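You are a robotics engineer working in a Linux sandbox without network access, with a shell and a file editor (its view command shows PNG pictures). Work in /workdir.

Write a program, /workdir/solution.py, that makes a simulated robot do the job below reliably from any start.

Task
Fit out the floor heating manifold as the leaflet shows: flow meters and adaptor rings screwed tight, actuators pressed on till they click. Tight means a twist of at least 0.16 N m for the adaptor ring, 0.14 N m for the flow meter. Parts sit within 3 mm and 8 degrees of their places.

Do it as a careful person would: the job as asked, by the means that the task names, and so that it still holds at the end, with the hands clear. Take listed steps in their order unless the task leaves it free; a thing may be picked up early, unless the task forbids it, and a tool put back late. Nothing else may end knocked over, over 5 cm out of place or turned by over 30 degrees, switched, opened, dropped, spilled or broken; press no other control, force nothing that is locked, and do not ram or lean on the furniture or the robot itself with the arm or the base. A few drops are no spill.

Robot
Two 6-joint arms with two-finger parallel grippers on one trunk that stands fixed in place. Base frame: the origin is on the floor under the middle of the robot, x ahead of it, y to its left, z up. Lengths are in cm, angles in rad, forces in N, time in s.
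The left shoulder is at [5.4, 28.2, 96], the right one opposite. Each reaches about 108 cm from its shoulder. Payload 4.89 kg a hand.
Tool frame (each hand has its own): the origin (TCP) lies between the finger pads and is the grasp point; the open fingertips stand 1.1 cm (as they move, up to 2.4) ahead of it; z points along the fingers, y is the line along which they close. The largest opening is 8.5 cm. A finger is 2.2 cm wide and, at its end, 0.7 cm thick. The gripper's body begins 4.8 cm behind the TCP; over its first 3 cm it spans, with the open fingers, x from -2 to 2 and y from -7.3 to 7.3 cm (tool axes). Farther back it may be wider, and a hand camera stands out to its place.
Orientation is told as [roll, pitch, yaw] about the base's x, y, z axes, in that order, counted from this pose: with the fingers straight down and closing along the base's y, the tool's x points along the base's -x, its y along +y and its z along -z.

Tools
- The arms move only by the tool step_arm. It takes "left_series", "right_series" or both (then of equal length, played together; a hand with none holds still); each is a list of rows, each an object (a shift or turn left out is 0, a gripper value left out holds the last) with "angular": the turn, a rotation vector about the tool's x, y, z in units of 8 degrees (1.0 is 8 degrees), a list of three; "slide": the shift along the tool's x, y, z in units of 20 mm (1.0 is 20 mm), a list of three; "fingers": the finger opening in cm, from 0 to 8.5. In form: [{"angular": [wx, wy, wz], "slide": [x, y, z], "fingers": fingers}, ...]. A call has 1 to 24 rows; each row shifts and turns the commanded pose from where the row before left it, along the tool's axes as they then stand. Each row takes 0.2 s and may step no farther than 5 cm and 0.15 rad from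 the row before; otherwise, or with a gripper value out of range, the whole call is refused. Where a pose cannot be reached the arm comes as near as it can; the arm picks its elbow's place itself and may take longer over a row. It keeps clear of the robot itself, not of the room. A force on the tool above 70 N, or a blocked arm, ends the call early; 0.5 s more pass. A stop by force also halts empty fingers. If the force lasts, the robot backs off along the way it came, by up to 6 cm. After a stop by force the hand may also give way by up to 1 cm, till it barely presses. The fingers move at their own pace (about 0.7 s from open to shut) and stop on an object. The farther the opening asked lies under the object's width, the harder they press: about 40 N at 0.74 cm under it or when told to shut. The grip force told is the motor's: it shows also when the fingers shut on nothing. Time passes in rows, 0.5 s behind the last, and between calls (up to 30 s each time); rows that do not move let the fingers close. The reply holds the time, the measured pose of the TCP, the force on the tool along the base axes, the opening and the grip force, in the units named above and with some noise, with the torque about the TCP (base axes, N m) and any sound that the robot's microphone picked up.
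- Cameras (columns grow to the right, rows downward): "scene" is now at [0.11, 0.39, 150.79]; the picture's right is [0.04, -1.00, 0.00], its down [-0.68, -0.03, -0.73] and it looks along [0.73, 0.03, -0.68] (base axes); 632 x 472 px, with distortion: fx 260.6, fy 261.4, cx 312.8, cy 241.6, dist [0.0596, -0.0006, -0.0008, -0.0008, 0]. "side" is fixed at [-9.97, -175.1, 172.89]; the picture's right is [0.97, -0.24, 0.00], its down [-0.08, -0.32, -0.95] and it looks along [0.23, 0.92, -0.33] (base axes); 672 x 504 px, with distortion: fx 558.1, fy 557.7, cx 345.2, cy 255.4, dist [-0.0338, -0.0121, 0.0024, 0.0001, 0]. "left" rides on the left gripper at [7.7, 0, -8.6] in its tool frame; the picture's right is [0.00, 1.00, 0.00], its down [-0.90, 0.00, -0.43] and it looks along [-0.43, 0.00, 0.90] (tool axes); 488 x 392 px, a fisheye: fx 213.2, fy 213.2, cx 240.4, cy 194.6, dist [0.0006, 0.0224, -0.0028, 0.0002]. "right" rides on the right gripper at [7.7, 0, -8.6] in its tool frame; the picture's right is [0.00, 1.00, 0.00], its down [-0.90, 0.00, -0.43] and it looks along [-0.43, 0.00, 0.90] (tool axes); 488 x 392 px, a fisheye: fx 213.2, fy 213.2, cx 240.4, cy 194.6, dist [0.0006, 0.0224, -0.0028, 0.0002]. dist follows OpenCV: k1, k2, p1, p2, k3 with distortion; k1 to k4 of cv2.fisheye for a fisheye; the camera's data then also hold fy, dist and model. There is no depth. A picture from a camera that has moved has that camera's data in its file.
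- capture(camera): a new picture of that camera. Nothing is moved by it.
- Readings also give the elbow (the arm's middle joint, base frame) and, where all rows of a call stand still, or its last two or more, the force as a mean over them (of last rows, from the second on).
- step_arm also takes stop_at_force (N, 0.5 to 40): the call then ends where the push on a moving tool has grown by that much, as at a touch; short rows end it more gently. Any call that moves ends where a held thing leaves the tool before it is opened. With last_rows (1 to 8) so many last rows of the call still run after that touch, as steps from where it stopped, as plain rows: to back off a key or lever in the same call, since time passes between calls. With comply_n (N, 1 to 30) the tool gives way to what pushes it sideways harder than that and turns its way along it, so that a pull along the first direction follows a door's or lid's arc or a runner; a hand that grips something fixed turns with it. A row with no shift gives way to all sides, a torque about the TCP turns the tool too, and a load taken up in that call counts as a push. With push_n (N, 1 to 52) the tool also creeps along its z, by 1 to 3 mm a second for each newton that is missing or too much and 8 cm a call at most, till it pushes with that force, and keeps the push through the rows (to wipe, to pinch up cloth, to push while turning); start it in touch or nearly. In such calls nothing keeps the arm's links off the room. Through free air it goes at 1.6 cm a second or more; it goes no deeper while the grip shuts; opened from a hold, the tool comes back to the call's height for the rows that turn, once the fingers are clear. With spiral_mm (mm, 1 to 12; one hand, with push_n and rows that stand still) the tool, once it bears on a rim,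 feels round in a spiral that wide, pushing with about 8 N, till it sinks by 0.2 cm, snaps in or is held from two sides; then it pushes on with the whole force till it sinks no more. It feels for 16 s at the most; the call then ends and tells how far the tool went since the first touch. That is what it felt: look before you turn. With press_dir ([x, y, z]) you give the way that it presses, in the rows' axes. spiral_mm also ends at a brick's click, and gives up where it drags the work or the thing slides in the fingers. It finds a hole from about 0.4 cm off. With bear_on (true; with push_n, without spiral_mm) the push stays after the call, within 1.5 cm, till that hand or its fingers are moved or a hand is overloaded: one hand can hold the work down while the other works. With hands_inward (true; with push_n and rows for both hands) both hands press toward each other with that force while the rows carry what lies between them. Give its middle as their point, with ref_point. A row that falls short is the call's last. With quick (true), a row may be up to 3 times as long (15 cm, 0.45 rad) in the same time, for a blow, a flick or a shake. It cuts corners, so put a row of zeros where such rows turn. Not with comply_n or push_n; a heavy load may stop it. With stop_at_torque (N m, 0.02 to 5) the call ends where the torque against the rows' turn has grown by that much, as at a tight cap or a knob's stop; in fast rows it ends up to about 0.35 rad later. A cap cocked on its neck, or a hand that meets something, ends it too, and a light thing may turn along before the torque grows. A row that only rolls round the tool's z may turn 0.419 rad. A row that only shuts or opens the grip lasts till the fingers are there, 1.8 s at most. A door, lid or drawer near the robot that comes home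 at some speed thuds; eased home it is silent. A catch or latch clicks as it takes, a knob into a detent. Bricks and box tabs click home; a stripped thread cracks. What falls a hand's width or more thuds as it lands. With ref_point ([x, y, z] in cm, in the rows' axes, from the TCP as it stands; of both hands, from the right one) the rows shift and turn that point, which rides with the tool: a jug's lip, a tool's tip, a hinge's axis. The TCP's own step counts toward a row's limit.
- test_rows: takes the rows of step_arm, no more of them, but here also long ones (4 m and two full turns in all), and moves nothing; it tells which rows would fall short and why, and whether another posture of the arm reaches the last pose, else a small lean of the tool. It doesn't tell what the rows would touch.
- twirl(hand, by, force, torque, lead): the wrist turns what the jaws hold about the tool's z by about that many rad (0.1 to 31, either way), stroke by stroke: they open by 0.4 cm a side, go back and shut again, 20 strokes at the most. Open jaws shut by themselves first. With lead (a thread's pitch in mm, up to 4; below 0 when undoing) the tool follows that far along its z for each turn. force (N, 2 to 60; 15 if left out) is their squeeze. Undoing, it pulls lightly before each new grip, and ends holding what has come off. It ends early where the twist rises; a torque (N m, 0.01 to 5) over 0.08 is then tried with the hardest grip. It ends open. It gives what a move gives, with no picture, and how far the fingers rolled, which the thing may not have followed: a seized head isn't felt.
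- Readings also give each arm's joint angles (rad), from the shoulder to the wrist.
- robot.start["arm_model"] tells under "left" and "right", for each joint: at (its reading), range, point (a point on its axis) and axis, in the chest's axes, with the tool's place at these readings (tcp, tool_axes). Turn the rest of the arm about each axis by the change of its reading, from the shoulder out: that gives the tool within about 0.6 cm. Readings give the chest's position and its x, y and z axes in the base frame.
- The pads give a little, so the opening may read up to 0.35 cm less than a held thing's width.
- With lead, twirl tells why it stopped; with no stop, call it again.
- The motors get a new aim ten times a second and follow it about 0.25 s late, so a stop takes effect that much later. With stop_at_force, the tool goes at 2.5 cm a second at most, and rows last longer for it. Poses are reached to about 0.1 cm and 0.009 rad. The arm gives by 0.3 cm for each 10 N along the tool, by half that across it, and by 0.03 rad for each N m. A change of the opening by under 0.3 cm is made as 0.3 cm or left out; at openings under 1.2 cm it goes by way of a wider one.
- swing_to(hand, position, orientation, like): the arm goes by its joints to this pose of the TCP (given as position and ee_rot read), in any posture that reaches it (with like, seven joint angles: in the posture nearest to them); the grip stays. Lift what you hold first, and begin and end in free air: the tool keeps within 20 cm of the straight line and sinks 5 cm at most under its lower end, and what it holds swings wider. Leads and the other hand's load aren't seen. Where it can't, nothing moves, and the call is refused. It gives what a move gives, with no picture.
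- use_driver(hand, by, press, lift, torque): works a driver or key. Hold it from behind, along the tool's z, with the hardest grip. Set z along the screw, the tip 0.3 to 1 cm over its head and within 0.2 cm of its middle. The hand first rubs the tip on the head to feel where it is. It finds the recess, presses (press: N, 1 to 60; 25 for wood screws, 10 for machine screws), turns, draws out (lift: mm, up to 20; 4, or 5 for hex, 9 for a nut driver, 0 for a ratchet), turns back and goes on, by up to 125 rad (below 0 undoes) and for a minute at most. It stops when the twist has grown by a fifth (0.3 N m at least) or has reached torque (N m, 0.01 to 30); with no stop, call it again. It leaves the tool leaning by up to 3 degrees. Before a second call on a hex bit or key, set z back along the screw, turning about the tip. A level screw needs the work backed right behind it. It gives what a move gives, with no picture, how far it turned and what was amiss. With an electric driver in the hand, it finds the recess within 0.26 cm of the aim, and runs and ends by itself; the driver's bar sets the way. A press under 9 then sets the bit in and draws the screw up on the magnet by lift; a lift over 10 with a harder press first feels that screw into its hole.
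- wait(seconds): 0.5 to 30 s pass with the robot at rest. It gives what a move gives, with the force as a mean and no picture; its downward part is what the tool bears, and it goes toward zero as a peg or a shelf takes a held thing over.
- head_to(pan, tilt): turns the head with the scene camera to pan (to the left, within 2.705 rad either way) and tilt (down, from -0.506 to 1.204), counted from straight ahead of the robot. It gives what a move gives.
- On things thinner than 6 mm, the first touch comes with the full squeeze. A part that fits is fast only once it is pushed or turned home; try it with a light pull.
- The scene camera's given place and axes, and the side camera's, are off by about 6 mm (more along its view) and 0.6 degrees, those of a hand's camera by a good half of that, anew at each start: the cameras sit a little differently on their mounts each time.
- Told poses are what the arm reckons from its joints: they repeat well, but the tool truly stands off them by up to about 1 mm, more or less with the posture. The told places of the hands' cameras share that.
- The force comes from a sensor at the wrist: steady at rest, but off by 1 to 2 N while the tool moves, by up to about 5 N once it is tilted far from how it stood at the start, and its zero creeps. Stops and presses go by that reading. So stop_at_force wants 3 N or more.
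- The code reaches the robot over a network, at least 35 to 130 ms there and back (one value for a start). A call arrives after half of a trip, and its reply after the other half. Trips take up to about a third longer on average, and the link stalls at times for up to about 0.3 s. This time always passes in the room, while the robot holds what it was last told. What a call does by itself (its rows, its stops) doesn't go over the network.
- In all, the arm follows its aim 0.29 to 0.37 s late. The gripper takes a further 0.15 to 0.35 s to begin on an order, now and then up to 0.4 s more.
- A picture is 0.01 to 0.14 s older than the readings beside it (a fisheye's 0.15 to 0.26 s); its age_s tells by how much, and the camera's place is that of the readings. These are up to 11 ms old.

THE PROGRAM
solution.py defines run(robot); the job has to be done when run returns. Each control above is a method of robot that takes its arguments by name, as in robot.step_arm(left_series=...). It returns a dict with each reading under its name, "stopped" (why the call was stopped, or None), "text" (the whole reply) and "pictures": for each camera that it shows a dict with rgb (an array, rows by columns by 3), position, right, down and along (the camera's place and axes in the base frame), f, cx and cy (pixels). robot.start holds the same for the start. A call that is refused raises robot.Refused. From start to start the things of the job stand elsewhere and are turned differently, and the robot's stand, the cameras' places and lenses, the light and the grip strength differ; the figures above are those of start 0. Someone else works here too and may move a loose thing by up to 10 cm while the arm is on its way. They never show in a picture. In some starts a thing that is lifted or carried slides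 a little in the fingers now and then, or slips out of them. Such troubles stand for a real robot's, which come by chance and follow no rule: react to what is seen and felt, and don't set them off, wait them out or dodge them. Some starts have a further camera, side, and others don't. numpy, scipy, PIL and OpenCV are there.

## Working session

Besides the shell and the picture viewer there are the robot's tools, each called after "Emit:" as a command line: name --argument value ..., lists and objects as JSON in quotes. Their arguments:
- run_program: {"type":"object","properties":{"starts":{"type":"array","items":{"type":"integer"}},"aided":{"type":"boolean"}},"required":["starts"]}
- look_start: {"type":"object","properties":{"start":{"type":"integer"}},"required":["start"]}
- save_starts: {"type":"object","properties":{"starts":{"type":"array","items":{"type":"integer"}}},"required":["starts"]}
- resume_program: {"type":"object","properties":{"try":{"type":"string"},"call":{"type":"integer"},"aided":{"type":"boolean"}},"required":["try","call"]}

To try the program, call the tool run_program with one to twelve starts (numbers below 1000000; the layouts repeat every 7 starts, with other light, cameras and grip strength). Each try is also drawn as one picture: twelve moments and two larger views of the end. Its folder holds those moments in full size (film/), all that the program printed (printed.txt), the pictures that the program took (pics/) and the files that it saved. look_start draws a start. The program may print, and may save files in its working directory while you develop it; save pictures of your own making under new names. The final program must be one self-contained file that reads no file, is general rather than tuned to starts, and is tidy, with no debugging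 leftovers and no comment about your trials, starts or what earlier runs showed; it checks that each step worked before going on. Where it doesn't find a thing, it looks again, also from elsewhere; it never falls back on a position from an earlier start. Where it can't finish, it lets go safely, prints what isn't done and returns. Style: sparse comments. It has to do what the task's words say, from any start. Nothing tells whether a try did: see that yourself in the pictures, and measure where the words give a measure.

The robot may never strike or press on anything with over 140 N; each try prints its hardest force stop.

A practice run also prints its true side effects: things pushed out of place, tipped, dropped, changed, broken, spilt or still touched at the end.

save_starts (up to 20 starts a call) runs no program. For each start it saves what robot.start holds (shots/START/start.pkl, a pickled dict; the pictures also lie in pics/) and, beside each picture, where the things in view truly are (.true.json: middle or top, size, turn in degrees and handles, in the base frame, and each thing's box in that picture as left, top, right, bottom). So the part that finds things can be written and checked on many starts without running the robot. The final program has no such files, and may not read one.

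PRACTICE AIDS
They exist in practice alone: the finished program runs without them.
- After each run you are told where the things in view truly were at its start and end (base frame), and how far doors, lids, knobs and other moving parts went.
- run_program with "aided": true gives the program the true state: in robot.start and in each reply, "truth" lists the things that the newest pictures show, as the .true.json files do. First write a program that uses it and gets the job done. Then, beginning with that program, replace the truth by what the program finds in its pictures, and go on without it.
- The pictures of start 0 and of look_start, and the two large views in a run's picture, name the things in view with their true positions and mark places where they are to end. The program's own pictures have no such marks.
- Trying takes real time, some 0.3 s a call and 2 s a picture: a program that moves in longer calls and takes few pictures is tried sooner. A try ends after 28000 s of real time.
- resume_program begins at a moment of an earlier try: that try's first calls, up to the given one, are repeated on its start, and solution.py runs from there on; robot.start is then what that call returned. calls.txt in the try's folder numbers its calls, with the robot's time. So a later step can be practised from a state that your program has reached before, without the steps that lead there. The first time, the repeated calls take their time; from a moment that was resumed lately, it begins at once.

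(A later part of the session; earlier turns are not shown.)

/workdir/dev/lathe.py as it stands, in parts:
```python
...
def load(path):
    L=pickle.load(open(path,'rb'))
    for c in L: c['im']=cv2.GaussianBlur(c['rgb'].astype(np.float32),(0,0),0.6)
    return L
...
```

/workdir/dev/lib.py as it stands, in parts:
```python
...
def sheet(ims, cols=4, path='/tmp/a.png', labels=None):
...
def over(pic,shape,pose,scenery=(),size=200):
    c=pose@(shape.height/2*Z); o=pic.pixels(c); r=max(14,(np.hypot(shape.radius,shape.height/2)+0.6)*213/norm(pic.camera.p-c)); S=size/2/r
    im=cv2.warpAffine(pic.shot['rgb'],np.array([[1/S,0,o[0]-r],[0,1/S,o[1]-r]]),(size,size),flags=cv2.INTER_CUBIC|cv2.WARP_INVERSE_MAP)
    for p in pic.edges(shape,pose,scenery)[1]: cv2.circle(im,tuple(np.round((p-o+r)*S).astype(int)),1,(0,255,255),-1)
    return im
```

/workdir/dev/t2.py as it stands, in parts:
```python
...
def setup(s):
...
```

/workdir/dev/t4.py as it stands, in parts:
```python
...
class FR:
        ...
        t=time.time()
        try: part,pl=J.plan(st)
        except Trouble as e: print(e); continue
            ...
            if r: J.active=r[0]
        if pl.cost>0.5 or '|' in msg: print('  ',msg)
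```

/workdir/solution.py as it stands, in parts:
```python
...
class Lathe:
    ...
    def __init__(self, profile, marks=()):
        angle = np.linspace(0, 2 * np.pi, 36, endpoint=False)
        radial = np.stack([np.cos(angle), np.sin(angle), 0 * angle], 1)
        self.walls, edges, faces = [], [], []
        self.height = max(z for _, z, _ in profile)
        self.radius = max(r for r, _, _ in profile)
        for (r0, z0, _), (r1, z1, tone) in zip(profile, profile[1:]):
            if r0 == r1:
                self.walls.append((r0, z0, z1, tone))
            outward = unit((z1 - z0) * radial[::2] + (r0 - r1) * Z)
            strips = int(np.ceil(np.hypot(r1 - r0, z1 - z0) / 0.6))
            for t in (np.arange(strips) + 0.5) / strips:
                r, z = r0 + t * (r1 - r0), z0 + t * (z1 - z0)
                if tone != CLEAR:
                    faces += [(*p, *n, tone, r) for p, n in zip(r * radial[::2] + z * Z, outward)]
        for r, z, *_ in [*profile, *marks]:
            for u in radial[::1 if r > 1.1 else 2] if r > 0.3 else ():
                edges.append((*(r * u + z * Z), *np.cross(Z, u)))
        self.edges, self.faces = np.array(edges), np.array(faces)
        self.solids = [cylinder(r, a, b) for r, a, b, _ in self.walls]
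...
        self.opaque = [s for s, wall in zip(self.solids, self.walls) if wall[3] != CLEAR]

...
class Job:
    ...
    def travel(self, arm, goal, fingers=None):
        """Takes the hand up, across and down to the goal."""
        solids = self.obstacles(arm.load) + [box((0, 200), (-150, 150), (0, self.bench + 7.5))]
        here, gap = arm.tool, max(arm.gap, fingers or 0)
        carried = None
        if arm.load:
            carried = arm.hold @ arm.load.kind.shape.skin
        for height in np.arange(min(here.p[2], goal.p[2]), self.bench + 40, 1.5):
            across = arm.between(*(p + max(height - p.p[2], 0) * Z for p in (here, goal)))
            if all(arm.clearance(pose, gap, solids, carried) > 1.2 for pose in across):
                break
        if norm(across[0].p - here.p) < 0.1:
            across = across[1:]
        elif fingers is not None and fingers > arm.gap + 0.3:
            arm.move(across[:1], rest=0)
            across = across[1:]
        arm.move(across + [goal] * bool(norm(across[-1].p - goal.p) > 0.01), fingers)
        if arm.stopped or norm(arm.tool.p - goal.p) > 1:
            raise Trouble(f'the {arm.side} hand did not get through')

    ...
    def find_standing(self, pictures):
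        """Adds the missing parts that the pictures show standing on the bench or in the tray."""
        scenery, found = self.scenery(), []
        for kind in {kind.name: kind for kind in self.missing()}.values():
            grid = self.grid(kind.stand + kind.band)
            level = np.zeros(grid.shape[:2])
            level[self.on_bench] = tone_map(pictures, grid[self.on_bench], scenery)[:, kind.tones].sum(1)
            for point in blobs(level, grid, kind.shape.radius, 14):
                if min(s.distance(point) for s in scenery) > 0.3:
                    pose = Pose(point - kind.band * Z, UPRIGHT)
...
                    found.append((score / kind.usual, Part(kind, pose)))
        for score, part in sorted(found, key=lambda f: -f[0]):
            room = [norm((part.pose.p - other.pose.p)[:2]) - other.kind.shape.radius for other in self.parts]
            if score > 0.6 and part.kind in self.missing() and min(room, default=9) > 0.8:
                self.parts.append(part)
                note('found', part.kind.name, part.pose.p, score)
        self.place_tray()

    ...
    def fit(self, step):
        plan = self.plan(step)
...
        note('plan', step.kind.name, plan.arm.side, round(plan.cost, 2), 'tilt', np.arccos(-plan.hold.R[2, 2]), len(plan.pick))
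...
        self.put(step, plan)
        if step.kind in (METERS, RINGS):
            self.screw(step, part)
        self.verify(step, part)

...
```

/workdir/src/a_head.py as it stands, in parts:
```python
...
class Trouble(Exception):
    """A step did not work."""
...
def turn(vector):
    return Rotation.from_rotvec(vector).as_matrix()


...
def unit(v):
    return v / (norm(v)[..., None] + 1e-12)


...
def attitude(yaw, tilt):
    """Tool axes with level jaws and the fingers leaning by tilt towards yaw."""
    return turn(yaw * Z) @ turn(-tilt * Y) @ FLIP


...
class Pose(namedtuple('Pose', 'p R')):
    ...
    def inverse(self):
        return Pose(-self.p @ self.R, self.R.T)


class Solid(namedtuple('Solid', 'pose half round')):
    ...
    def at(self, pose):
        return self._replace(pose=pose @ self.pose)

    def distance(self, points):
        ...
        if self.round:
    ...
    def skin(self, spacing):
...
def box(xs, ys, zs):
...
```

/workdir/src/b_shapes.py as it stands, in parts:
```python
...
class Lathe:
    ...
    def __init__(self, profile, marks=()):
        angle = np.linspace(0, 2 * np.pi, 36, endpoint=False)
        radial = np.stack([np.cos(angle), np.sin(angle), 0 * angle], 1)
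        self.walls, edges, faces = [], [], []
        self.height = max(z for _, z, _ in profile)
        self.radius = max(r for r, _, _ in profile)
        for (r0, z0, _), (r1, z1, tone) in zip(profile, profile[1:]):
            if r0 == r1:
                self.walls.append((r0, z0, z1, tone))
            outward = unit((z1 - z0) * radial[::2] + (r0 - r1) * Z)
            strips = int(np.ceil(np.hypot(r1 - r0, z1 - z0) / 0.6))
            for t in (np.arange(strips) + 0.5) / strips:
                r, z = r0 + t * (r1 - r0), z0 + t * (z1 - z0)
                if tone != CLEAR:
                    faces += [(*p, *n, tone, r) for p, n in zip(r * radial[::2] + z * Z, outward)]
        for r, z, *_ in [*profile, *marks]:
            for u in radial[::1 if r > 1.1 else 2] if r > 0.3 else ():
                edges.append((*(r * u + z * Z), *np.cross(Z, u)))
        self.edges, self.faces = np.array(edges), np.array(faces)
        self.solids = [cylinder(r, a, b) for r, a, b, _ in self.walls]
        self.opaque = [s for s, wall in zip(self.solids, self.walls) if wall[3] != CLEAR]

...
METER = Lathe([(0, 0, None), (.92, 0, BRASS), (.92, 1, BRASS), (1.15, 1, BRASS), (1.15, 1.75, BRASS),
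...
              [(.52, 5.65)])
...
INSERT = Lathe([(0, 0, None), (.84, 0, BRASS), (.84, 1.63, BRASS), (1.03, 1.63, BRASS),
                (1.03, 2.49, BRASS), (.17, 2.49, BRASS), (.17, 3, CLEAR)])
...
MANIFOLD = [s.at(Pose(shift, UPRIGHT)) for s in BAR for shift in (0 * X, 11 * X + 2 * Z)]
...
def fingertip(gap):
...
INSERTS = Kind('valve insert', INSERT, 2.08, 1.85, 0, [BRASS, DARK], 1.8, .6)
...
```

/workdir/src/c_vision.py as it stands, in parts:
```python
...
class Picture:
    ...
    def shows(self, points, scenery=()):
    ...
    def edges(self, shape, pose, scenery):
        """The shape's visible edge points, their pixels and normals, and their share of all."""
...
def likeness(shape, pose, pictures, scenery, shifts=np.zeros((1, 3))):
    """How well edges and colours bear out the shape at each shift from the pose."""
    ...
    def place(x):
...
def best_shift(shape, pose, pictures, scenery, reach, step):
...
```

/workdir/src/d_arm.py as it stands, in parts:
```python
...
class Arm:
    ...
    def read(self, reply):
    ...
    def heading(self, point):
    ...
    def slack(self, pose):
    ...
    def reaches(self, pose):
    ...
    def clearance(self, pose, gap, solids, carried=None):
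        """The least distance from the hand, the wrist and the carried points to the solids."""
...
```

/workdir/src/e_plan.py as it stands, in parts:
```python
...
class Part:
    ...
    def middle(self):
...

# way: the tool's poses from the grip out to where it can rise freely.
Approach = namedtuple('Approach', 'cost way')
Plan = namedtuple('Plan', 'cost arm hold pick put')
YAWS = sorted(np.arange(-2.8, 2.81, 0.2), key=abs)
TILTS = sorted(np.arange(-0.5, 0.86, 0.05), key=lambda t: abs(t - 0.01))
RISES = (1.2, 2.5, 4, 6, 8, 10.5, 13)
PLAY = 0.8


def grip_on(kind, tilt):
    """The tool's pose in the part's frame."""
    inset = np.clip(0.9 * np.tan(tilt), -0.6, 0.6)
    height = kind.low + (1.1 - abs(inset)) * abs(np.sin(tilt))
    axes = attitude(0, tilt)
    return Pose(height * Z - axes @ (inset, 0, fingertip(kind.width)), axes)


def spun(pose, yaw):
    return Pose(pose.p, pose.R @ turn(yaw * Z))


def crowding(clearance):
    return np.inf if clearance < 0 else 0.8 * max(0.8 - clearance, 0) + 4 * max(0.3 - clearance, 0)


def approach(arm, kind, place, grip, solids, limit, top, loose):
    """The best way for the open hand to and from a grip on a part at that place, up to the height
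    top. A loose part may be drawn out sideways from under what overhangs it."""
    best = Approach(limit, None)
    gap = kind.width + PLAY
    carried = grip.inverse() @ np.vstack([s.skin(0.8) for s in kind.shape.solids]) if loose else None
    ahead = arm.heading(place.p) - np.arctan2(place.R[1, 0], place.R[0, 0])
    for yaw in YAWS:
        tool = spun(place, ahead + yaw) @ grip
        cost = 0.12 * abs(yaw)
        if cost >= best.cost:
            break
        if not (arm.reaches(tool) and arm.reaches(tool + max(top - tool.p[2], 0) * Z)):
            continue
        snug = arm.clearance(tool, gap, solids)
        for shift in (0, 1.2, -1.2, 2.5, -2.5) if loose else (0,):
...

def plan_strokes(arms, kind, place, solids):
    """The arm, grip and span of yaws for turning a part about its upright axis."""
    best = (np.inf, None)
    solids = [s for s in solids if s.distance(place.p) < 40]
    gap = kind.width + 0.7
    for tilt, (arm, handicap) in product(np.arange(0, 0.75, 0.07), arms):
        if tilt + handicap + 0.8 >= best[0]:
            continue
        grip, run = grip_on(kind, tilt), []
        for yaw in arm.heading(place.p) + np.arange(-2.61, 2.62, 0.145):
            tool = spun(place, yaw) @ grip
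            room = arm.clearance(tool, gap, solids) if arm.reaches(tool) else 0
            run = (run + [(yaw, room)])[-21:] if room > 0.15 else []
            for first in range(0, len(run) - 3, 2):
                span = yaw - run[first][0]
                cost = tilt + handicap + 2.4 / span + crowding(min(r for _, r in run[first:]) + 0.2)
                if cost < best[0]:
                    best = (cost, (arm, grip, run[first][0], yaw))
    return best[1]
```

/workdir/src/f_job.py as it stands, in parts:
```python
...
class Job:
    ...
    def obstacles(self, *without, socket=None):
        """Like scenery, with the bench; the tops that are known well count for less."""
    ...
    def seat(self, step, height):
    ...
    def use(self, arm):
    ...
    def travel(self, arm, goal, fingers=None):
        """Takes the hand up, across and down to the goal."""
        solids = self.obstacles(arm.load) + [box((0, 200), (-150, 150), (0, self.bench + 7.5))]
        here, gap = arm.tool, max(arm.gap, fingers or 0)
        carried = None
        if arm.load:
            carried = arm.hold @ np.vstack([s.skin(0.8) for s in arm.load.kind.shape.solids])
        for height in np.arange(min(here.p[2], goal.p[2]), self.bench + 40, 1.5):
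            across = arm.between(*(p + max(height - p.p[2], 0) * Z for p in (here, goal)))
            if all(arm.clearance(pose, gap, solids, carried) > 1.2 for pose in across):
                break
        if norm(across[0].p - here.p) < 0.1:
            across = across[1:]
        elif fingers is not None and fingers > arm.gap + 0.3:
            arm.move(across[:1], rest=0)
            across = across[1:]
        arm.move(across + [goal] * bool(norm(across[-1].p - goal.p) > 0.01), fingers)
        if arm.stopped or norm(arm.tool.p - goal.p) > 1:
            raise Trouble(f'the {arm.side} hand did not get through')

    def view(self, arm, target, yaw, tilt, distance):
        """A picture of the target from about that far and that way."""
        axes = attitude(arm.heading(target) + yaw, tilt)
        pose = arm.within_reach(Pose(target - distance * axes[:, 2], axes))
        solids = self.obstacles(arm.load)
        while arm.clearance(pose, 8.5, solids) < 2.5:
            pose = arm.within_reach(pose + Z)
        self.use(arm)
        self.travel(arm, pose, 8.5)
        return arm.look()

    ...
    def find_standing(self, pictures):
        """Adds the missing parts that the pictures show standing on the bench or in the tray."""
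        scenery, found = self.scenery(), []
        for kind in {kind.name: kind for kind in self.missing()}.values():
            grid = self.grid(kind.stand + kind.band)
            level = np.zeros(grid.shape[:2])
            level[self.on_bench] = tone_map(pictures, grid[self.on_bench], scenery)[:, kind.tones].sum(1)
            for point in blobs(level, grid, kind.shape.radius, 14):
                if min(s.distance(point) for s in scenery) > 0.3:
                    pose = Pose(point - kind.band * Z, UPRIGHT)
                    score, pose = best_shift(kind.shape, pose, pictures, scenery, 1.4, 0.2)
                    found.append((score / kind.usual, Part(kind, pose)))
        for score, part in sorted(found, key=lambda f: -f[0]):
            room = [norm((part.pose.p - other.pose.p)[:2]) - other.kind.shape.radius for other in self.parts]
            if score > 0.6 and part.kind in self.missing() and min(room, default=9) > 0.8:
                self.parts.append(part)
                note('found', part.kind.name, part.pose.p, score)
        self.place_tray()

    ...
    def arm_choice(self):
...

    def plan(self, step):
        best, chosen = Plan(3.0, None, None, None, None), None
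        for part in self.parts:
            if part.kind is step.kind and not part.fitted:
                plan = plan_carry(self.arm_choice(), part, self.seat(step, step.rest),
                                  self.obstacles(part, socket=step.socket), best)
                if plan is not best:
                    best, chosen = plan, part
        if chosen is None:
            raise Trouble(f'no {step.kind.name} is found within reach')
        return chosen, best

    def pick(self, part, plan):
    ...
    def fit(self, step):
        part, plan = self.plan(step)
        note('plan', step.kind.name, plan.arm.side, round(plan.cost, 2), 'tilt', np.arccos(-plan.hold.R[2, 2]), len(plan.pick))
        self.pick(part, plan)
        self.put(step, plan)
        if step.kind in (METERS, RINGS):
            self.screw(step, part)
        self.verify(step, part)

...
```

```bash
cd /workdir/src && python - <<'E'
s=open('e_plan.py').read()
a=s.index("# way: the tool's poses"); b=s.index('def plan_strokes')
s=s[:a]+'''# way: the tool's poses from the grip out to where it can rise freely.
Approach = namedtuple('Approach', 'cost way')
Plan = namedtuple('Plan', 'cost arm part hold pick put')
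YAWS = sorted(np.arange(-2.8, 2.81, 0.175), key=abs)
RISES = (1.2, 2.5, 4, 6, 8, 10.5, 13)
PLAY = 0.8


def grip_on(kind, tilt, aside=0.0):
    """The tool's pose in the part's frame, with the part's axis that far off the pads' middle."""
    inset = np.clip(0.9 * np.tan(tilt), -0.6, 0.6) + aside
    height = kind.low + 1.1 * abs(np.sin(tilt)) - inset * np.sin(tilt)
    axes = attitude(0, tilt)
    return Pose(height * Z - axes @ (inset, 0, fingertip(kind.width)), axes)


def grips(kind):
    """Grips and their costs, the plainest first."""
    found = [(abs(t) * (1.2 if t < 0 else 1), grip_on(kind, t)) for t in np.arange(-0.84, 0.85, 0.06)]
    found += [(abs(t) + 0.5, grip_on(kind, t, aside))
              for t, aside in product(np.arange(-0.24, 0.25, 0.06), (-0.6, 0.6))]
    return sorted(found, key=lambda f: f[0])


def spun(pose, yaw):
    return Pose(pose.p, pose.R @ turn(yaw * Z))


def crowding(clearance):
    return np.inf if clearance < -0.1 else 0.6 * max(0.8 - clearance, 0) + 4 * max(0.3 - clearance, 0)


def approach(arm, kind, place, grip, solids, limit, top, loose=False):
    """The best way for the open hand to and from a grip on a part at that place, up to the height
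    top. A loose part may be drawn out sideways from under what overhangs it."""
    best = Approach(limit, None)
    gap = kind.width + PLAY
    carried = grip.inverse() @ kind.shape.skin
    ahead = arm.heading(place.p) - np.arctan2(place.R[1, 0], place.R[0, 0])
    for yaw in YAWS:
        tool = spun(place, ahead + yaw) @ grip
        cost = 0.12 * abs(yaw)
        if cost >= best.cost:
            break
        if not (arm.reaches(tool) and arm.reaches(tool + max(top - tool.p[2], 0) * Z)):
            continue
        snug = arm.clearance(tool, gap, solids)
        for shift in (0, 1, -1, 2.2, -2.2, 4, -4) if loose else (0,):
            way = [tool, tool + (shift * unit(np.cross(tool.R[:, 1], Z)) + 0.3 * Z)][:2 if shift else 1]
            least, base = snug, cost + 0.1 * abs(shift)
            for rise in (0, *RISES)[not shift:]:
                raised = way[-1] + rise * Z
                if base + crowding(least) >= best.cost or (shift and rise < 7 and not arm.reaches(raised)):
                    break
                least = min(least, arm.clearance(raised, gap, solids))
                if loose:
                    least = min(least, 0.25 + min(s.distance(raised @ carried).min() for s in solids))
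            else:
                if base + crowding(least) < best.cost:
                    best = Approach(base + crowding(least), way)
    return best


def plan_carry(arms, parts, goal, around_goal):
    """The best arm, part and grip to bring one of the parts to the goal. Each part comes with the
    solids around it and whether it is loose rather than standing in a hole."""
    best = Plan(3.5, *[None] * 5)
    kind, top = parts[0][0].kind, goal.p[2] + 7
    for (cost, grip), (arm, handicap) in product(grips(kind), arms):
        cost += handicap
        put = approach(arm, kind, goal, grip, around_goal, best.cost - cost, top + kind.low + 2)
        for part, solids, loose in parts if put.way else ():
            pick = approach(arm, kind, part.pose, grip, solids, best.cost - cost - put.cost, top, loose)
            if pick.way:
                best = Plan(cost + put.cost + pick.cost, arm, part, grip.inverse(), pick.way, put.way)
    return best if best.arm else None


'''+s[b:]
s=s.replace("    solids = [s for s in solids if s.distance(place.p) < 40]\n","")
open('e_plan.py','w').write(s)

s=open('b_shapes.py').read()
s=s.replace("        self.opaque =","        self.skin = np.vstack([s.skin(0.8) for s in self.solids])\n        self.opaque =")
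open('b_shapes.py','w').write(s)

s=open('f_job.py').read()
a=s.index("    def plan(self, step)"); b=s.index("        self.use(arm)\n        tips")
s=s[:a]+'''    def plan(self, step):
        parts = [(part, self.obstacles(part), not part.kind.stand) for part in self.parts
                 if part.kind is step.kind and not part.fitted]
        plan = parts and plan_carry(self.arm_choice(), parts, self.seat(step, step.rest),
                                    self.obstacles(socket=step.socket))
        if not plan:
            raise Trouble(f'no {step.kind.name} is found within reach')
        return plan

    def pick(self, plan):
        arm, part, kind = plan.arm, plan.part, plan.part.kind
'''+s[b:]
s=s.replace("        part, plan = self.plan(step)\n","        plan = self.plan(step)\n        part = plan.part\n").replace("self.pick(part, plan)","self.pick(plan)")
s=s.replace("arm.hold @ np.vstack([s.skin(0.8) for s in arm.load.kind.shape.solids])","arm.hold @ arm.load.kind.shape.skin")
s=s.replace("""                    score, pose = best_shift(kind.shape, pose, pictures, scenery, 1.4, 0.2)
""","""                    hole = [box((-3, 3), (-3, 3), (0, 2.6 - kind.stand)).at(pose)] * (kind.stand > 0)
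                    score, pose = best_shift(kind.shape, pose, pictures, scenery + hole, 1.4, 0.2)
""")
open('f_job.py','w').write(s)
E
cd ../dev; sed -i 's/try: part,pl=J.plan(st)/try: pl=J.plan(st); part=pl.part/' t4.py; sed -i "s/if pl.cost>0.5 or '|' in msg/if pl.cost>0.5/" t4.py
python t4.py 0 1 3 > /tmp/o1 2>&1 & python t4.py 4 5 > /tmp/o2 2>&1; wait; cat /tmp/o1 /tmp/o2
```

```text
start 0 17 12.5
    meter [100. -19.] r cost 0.53 tilt 0.36 yaws 0.1 0.9 via 1 0.6s | l 0.35 -1.58..0.16 1.5s
   collar [ 80. -23.] r cost 0.51 tilt 0.42 yaws 0.1 1.1 via 1 0.8s
   ometer [ 93. -27.] r cost 0.72 tilt 0.66 yaws 0.0 -0.1 via 1 1.4s
    found adaptor ring [84.9 51.1 74. ] 0.8
    found flow meter [ 85.8 -20.   75.6] 0.76
    found flow meter [ 86.8 -14.5  75.6] 0.6
start 1 17 11.5
    meter [ 86. -20.] l cost 0.54 tilt 0.54 yaws -0.5 -0.2 via 1 1.0s | l 0.00 -2.77..0.13 0.5s
start 3 17 10.7
    meter [ 94. -28.] r cost 0.53 tilt 0.36 yaws 0.0 0.9 via 1 0.5s | l 0.35 -1.58..0.16 1.3s
   collar [ 85. -18.] r cost 0.66 tilt 0.42 yaws 1.4 1.1 via 1 1.5s
   ometer [ 87. -36.] r cost 0.72 tilt 0.66 yaws -0.1 -0.1 via 1 1.2s
start 4 17 13.2
   insert [84.  4.] l cost 0.63 tilt -0.00 yaws 0.1 -0.4 via 1 5.4s
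   r ring [82. 10.] l cost 0.89 tilt 0.06 yaws -2.3 -0.4 via 1 11.8s | l 0.00 -1.44..1.46 0.7s
    found valve insert [74. 13. 74.] 0.72
start 5 17 12.4
    meter [ 90. -38.] r cost 0.71 tilt 0.18 yaws 1.5 0.7 via 1 4.1s | r 0.00 -0.14..2.76 0.5s
no valve insert is found within reach
   tuator [97. 14.] l cost 0.64 tilt 0.54 yaws -0.2 -0.6 via 1 2.0s
```

```bash
cd /workdir/dev; cat > t5.py <<'E'
from t2 import *
A,P,M,T=setup(1); sc=[x.at(M) for x in MANIFOLD]
pose=Pose(np.array([86.9,-14.5,75.6]),UPRIGHT); hole=[box((-3,3),(-3,3),(0,1)).at(pose)]
ims=[]
for p in P:
    if p.shows(pose.p[None])[0]:
        print(p.edges(METER,pose,sc+hole)[3],likeness(METER,pose,[p],sc+hole)[:,0],best_shift(METER,pose,[p],sc+hole,.6,.1)[1].p-pose.p); ims.append(over(p,METER,pose,sc+hole))
A,P,M,T=setup(5); sc=[x.at(M) for x in MANIFOLD]
pose=Pose(np.array([82.4,-3.2,74]),UPRIGHT)
for p in P:
    if p.shows(pose.p[None])[0]: ims.append(over(p,INSERT,pose,sc))
sheet(ims,8)
print(best_shift(INSERT,pose,P,sc,.6,.1))
from t4 import FR
J=Job(FR(5)); J.manifold=M; ob=J.obstacles()
for arm in J.arms:
  out=[]
  for c,g in grips(INSERTS):
    for y in YAWS:
        tool=spun(pose,arm.heading(pose.p)+y)@g
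        if arm.slack(tool)>0: out.append((round(arm.clearance(tool,2.9,ob),2),round(arm.slack(tool),1),round(arm.slack(tool+(89-tool.p[2])*Z),1),round(c,2),round(np.arcsin(-g.R[2,0]),2),round(y+arm.heading(pose.p),2)))
  print(arm.side,[tuple(map(float,o)) for o in sorted(out,reverse=True)[:14]])
E
python t5.py
```

```text
0.9542857142857143 [0.41 0.23] [0.2 0.1 0. ]
0.9247311827956989 [0.43 0.34] [-0.2 -0.1  0. ]
0.9333333333333333 [0.39 0.21] [-0.1  0.1  0. ]
1.0 [0.4  0.26] [-0.1 -0.1  0. ]
0.9644970414201184 [0.4  0.27] [0. 0. 0.]
0.9247311827956989 [0.46 0.41] [0. 0. 0.]
0.8716577540106952 [0.35 0.26] [ 0.1 -0.3  0. ]
0.9247311827956989 [0.47 0.51] [ 0.  -0.1  0. ]
(np.float64(0.5522865594545828), Pose(p=array([82.3, -3.3, 74. ]), R=array([[1., 0., 0.],
       [0., 1., 0.],
       [0., 0., 1.]])))
right [(-0.01, 1.9, 0.2, 0.68, -0.18, -0.04), (-0.01, 1.5, -0.2, 0.68, -0.18, 0.14), (-0.05, 3.1, 1.4, 0.62, -0.12, 0.14), (-0.05, 0.4, -1.4, 0.74, 0.24, 3.11), (-0.06, 1.9, 0.1, 0.68, 0.18, 3.11), (-0.07, 1.0, -0.7, 0.74, 0.24, 2.94), (-0.1, 1.3, -0.4, 0.68, -0.18, 0.31), (-0.15, 0.5, -1.3, 0.29, -0.24, 0.14), (-0.17, 0.9, -0.8, 0.24, 0.24, 3.11), (-0.18, 2.1, 0.3, 0.22, -0.18, 0.14), (-0.19, 3.3, 1.6, 0.62, 0.12, 3.11), (-0.2, 3.4, 1.6, 0.62, -0.12, -0.04), (-0.2, 1.1, -0.7, 0.74, -0.24, -0.21), (-0.25, 2.9, 1.2, 0.62, -0.12, 0.31)]
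left [(-0.04, 0.6, -1.0, 0.62, 0.12, -3.01), (-0.05, 0.7, -1.0, 0.62, -0.12, 0.14), (-0.11, 4.6, 3.8, 1.01, -0.84, 1.19), (-0.12, 4.7, 3.8, 0.94, -0.78, 1.19), (-0.12, 4.4, 3.6, 0.84, 0.84, -1.96), (-0.17, 4.6, 3.6, 0.78, 0.78, -1.96), (-0.2, 0.3, -1.4, 0.62, -0.12, -0.03), (-0.21, 0.3, -1.4, 0.62, 0.12, -3.18), (-0.22, 8.1, 7.5, 0.84, 0.84, -1.78), (-0.24, 8.3, 7.7, 1.01, -0.84, 1.37), (-0.25, 1.1, -0.6, 0.62, 0.12, -2.83), (-0.26, 1.1, -0.5, 0.62, -0.12, 0.32), (-0.27, 3.2, 1.6, 0.5, -0.0, 0.14), (-0.27, 3.2, 1.6, 0.5, -0.0, -3.01)]
```

View /tmp/a.png

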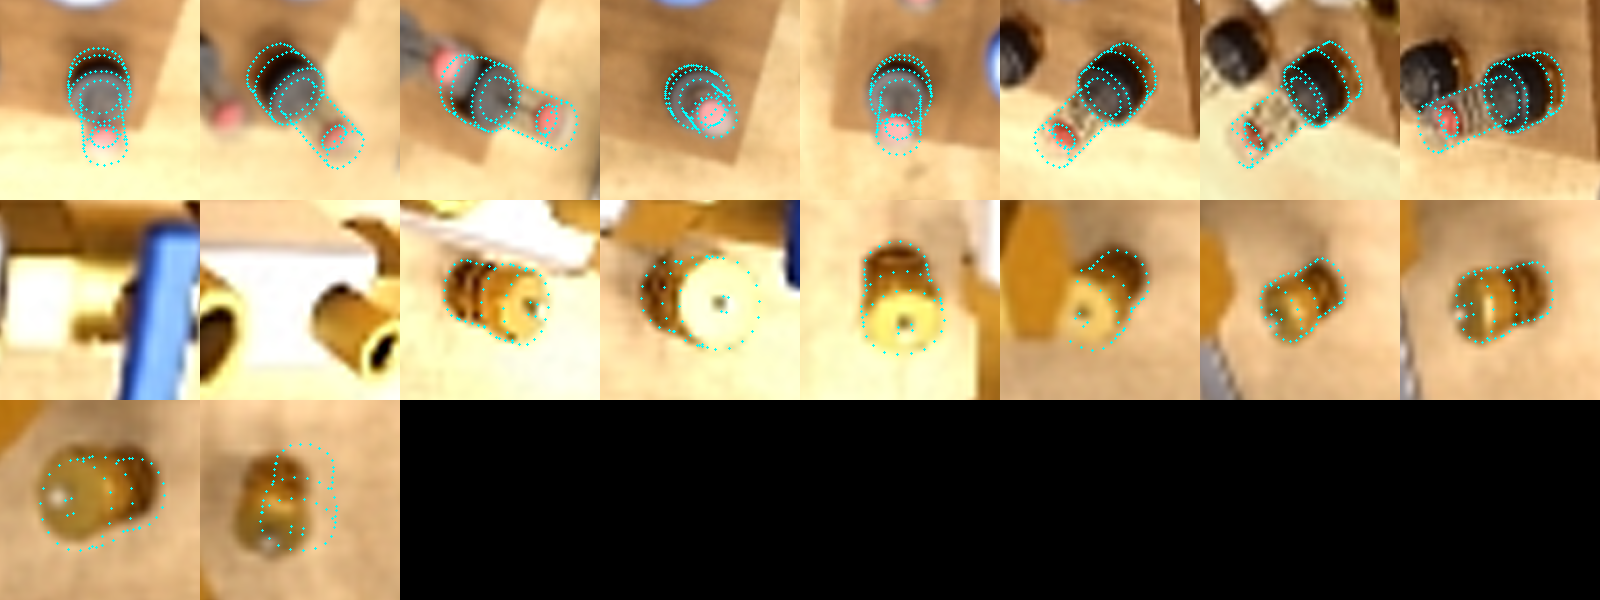

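```bash
cd /workdir; wc -l src/*.py; cat src/a_head.py src/b_shapes.py
```

```text
  113 src/a_head.py
  122 src/b_shapes.py
  235 src/c_vision.py
  128 src/d_arm.py
  113 src/e_plan.py
  361 src/f_job.py
 1072 total
"""Fits out a floor heating manifold with two arms, guided by the hand cameras and by touch.

Lengths are in cm, angles in rad, forces in N and torques in N m.
"""
from collections import namedtuple
from functools import lru_cache
from itertools import product

import cv2
import numpy as np
from scipy.ndimage import maximum_filter
from scipy.optimize import least_squares
from scipy.spatial.transform import Rotation

X, Y, Z = UPRIGHT = np.eye(3)
FLIP = np.diag([-1.0, 1.0, -1.0])
RED, BLUE, PALE, GREY, DARK, BRASS, CLEAR = range(7)


class Trouble(Exception):
    """A step did not work."""


# ---------------------------------------------------------------- geometry

def turn(vector):
    return Rotation.from_rotvec(vector).as_matrix()


def norm(v):
    return np.linalg.norm(v, axis=-1)


def unit(v):
    return v / (norm(v)[..., None] + 1e-12)


def ramp(v, low, high):
    return np.clip((v - low) / (high - low), 0, 1)


def attitude(yaw, tilt):
    """Tool axes with level jaws and the fingers leaning by tilt towards yaw."""
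    return turn(yaw * Z) @ turn(-tilt * Y) @ FLIP


def square(reach, step):
    line = np.arange(-round(reach / step), round(reach / step) + 1) * step
    return np.stack(np.meshgrid(line, line), -1).reshape(-1, 2)


class Pose(namedtuple('Pose', 'p R')):
    def __matmul__(self, other):
        if isinstance(other, Pose):
            return Pose(self @ other.p, self.R @ other.R)
        return self.p + np.asarray(other) @ self.R.T

    def __add__(self, shift):
        return Pose(self.p + shift, self.R)

    def inverse(self):
        return Pose(-self.p @ self.R, self.R.T)


class Solid(namedtuple('Solid', 'pose half round')):
    """A box, or a cylinder along its z."""

    def at(self, pose):
        return self._replace(pose=pose @ self.pose)

    def distance(self, points):
        q = np.abs((points - self.pose.p) @ self.pose.R)
        if self.round:
            q = np.stack([np.hypot(q[..., 0], q[..., 1]), q[..., 2]], -1) - self.half[1:]
        else:
            q = q - self.half
        return norm(np.maximum(q, 0)) + np.minimum(q.max(-1), 0)

    def hides(self, points, eye, margin=0.0):
        start = (points - self.pose.p) @ self.pose.R
        way = (eye - points) @ self.pose.R + 1e-9
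        half = self.half + margin
        a, b = (-half - start) / way, (half - start) / way
        low = np.maximum(np.minimum(a, b).max(-1), 0)
        high = np.minimum(np.maximum(a, b).min(-1), 1)
        if not self.round:
            return high > low
        start, way = start[:, :2], way[:, :2]
        nearest = np.clip(-(start * way).sum(-1) / (way * way).sum(-1), low, high)
        return (high > low) & (norm(start + nearest[:, None] * way) < half[0])

    def skin(self, spacing):
        lines = [np.linspace(-1, 1, int(np.ceil(2 * h / spacing)) + 1) for h in self.half]
        q = np.array([v for v in product(*lines) if max(map(abs, v)) == 1])
        if self.round:
            q[:, :2] = unit(q[:, :2]) * np.abs(q[:, :2]).max(1, keepdims=True)
        return self.pose @ (q * self.half)


def box(xs, ys, zs):
    ends = np.array([xs, ys, zs], float)
    return Solid(Pose(ends.mean(1), UPRIGHT), np.abs(ends[:, 1] - ends[:, 0]) / 2, False)


def cylinder(radius, low, high, x=0.0, y=0.0):
    return box((x - radius, x + radius), (y - radius, y + radius), (low, high))._replace(round=True)


def unhidden(points, eye, solids, margin=0.0):
    seen = np.ones(len(points), bool)
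    for solid in solids:
        seen &= ~solid.hides(points, eye, margin)
    return seen


# ---------------------------------------------------------------- the things

class Lathe:
    """A turned thing. The profile lists (radius, height, tone of the face up to there)."""

    def __init__(self, profile, marks=()):
        angle = np.linspace(0, 2 * np.pi, 36, endpoint=False)
        radial = np.stack([np.cos(angle), np.sin(angle), 0 * angle], 1)
        self.walls, edges, faces = [], [], []
        self.height = max(z for _, z, _ in profile)
        self.radius = max(r for r, _, _ in profile)
        for (r0, z0, _), (r1, z1, tone) in zip(profile, profile[1:]):
            if r0 == r1:
                self.walls.append((r0, z0, z1, tone))
            outward = unit((z1 - z0) * radial[::2] + (r0 - r1) * Z)
            strips = int(np.ceil(np.hypot(r1 - r0, z1 - z0) / 0.6))
            for t in (np.arange(strips) + 0.5) / strips:
                r, z = r0 + t * (r1 - r0), z0 + t * (z1 - z0)
                if tone != CLEAR:
                    faces += [(*p, *n, tone, r) for p, n in zip(r * radial[::2] + z * Z, outward)]
        for r, z, *_ in [*profile, *marks]:
            for u in radial[::1 if r > 1.1 else 2] if r > 0.3 else ():
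                edges.append((*(r * u + z * Z), *np.cross(Z, u)))
        self.edges, self.faces = np.array(edges), np.array(faces)
        self.solids = [cylinder(r, a, b) for r, a, b, _ in self.walls]
        self.skin = np.vstack([s.skin(0.8) for s in self.solids])
        self.opaque = [s for s, wall in zip(self.solids, self.walls) if wall[3] != CLEAR]

    def outline(self, eye):
        """Points and tangents of the edges that show from the eye."""
        rows = [self.edges]
        for (r, a, b, _), side in product(self.walls, (-1, 1)):
            t = np.arctan2(eye[1], eye[0]) + side * np.arccos(min(r / norm(eye[:2]), 1))
            rows += [[(r * np.cos(t), r * np.sin(t), z, *Z)] for z in np.arange(a + 0.12, b, 0.25)]
        rows = np.vstack(rows)
        rows = rows[unhidden(rows[:, :3], eye, self.opaque, -0.02)]
        return rows[:, :3], rows[:, 3:]

    def surface(self, eye):
        """Points, tones and apparent areas of the faces that show from the eye."""
        rows = self.faces
        facing = (unit(eye - rows[:, :3]) * rows[:, 3:6]).sum(1)
        seen = (facing > 0.25) & unhidden(rows[:, :3], eye, self.opaque, -0.02)
        return rows[seen, :3], rows[seen, 6].astype(int), (facing * rows[:, 7])[seen]


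def tube(outer, inner, height):
    return Lathe([(outer, -height, None), (outer, 0, BRASS), (inner, 0, BRASS)])


def thermometer(tone):
    return Lathe([(0, 0, None), (.42, 0, GREY), (.42, 2, GREY), (1.94, 2, tone), (1.94, 3.3, tone),
                  (1.64, 3.3, tone), (0, 3.3, PALE)])


METER = Lathe([(0, 0, None), (.92, 0, BRASS), (.92, 1, BRASS), (1.15, 1, BRASS), (1.15, 1.75, BRASS),
               (1.24, 1.75, DARK), (1.24, 2.95, DARK), (.8, 2.95, DARK), (.8, 6.4, CLEAR)],
              [(.52, 5.65)])
COLLAR = Lathe([(1.4, 0, None), (1.67, 0, RED), (1.67, 2.2, RED), (.86, 2.2, RED)])
INSERT = Lathe([(0, 0, None), (.84, 0, BRASS), (.84, 1.63, BRASS), (1.03, 1.63, BRASS),
                (1.03, 2.49, BRASS), (.17, 2.49, BRASS), (.17, 3, CLEAR)])
RING = Lathe([(1.5, 0, None), (1.94, 0, GREY), (1.94, 1.15, GREY), (1.6, 1.15, GREY),
              (1.6, 1.9, GREY), (1.12, 1.9, GREY)])
ACTUATOR = Lathe([(1.65, 0, None), (2.1, 0, PALE), (2.1, 1.38, PALE), (2.1, 5.0, PALE),
                  (.82, 5.08, PALE), (0, 5.08, BLUE)])

# The manifold's frame lies on the bench under the middle return port; the flow bar is behind it.
RETURN_PORTS = [np.array([0, y, 9.65]) for y in (-6, 0, 6)]
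FLOW_PORTS = [np.array([11, y, 11.2]) for y in (-6, 0, 6)]
RETURN_POCKET, FLOW_POCKET = np.array([0, 12, 10.25]), np.array([11, 12, 12.2])
SOCKETS = ([(tube(1.45, 1.02, 1.6), p) for p in RETURN_PORTS]
           + [(tube(1.38, .98, 1.15), p) for p in FLOW_PORTS]
           + [(tube(.84, .48, 2.15), p) for p in (RETURN_POCKET, FLOW_POCKET)])
BAR = [box((-1.65, 1.65), (-13.2, 13.7), (4.65, 8.05)), box((-2.4, 2.4), (16.4, 17.5), (8.4, 9.35)),
       Solid(Pose(np.array([0, 16.65, 6.35]), turn(np.pi / 2 * X)), np.array([1.8, 1.8, 3.0]), True),
       box((-1.4, 1.4), (-14.3, -13.2), (4.9, 7.8)), cylinder(.85, 8, 10.25, 0, -11.3),
       box((-1.1, 1.1), (-7.1, 7.1), (2.3, 4.65))]
MANIFOLD = [s.at(Pose(shift, UPRIGHT)) for s in BAR for shift in (0 * X, 11 * X + 2 * Z)]
MANIFOLD += [shape.solids[0].at(Pose(p, UPRIGHT)) for shape, p in SOCKETS]
MANIFOLD += [box(xs, (y - .85, y + .85), (0, top)) for y in (-8.85, 8.85)
             for xs, top in (((-5, 16), .5), ((-1.3, 1.3), 4.7), ((9.7, 12.3), 6.7))]


def fingertip(gap):
    return np.sqrt(5.75 ** 2 - (gap / 2 - 0.57) ** 2) - 3.3


@lru_cache(None)
def gripper(gap):
    """The hand's solids in the tool frame; the last is the camera."""
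    g, tip = gap / 2, fingertip(gap)
    finger = [(1.1, g, g + .75, tip - 1.9, tip), (1.1, g, g + 1.05, tip - 3.1, tip - 1.9),
              (1.3, g, g + 2, tip - 3.9, tip - 3.1), (1.3, g, g + 3.1, tip - 5.4, tip - 3.9),
              (1.95, g, g + 1.4, -4.8, tip - 3.8), (1.3, g, g + 4.1, -5.5, tip - 5.4),
              (1.4, 3.5, 6.0 + g / 3.2, -9.5, -5.3)]
    solids = [box((-x, x), (s * a, s * b), (low, high))
              for x, a, b, low, high in finger for s in (-1, 1)]
    return solids + [box((-2, 2), (-3.5, 3.5), (-9.5, -4.8)), cylinder(3.9, -15, -9.3),
                     box((-5.4, -3), (-2, 2), (-12.3, -8)), box((6.3, 9.7), (-1.6, 1.6), (-11.3, -7.7))]


# width, low: the pads' span and their lowest place on the part; stand: the height of its foot over
# the bench as laid out; tones: its colours at the height band; usual: the likeness to expect.
Kind = namedtuple('Kind', 'name shape width low stand tones band usual')
METERS = Kind('flow meter', METER, 2.48, 1.7, 1.6, [DARK, GREY], 2.6, .5)
COLLARS = Kind('locking collar', COLLAR, 3.4, 0.7, 0, [RED], 1.8, .9)
INSERTS = Kind('valve insert', INSERT, 2.08, 1.85, 0, [BRASS, DARK], 1.8, .6)
RINGS = Kind('adaptor ring', RING, 3.87, 0.3, 0, [GREY, DARK], 1.4, .8)
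ACTUATORS = Kind('actuator', ACTUATOR, 4.2, 2.6, 0, [PALE, BLUE], 5.0, .6)
RED_DIAL = Kind('red thermometer', thermometer(RED), 3.95, 2.3, 0.6, [RED, PALE], 3.2, .85)
BLUE_DIAL = Kind('blue thermometer', thermometer(BLUE), 3.95, 2.3, 0.6, [BLUE, PALE], 3.2, .85)

# The height of a part's foot over its socket's top: just clear, resting in it, and home.
Step = namedtuple('Step', 'kind socket clear rest home')
STEPS = [Step(kind, socket, *heights) for kind, sockets, heights in (
    (METERS, FLOW_PORTS, (0, -.5, -1)), (COLLARS, FLOW_PORTS, (5.4, .1, .1)),
    (RED_DIAL, [FLOW_POCKET], (0, -2, -2)), (INSERTS, RETURN_PORTS, (0, -1.63, -1.63)),
    (RINGS, RETURN_PORTS, (1.4, -.7, -1.25)), (ACTUATORS, RETURN_PORTS, (1.4, .07, -.06)),
    (BLUE_DIAL, [RETURN_POCKET], (0, -2, -2))) for socket in sockets]
TRAY = box((-3, 8.6), (-8.6, 8.6), (0, 2.6))
```

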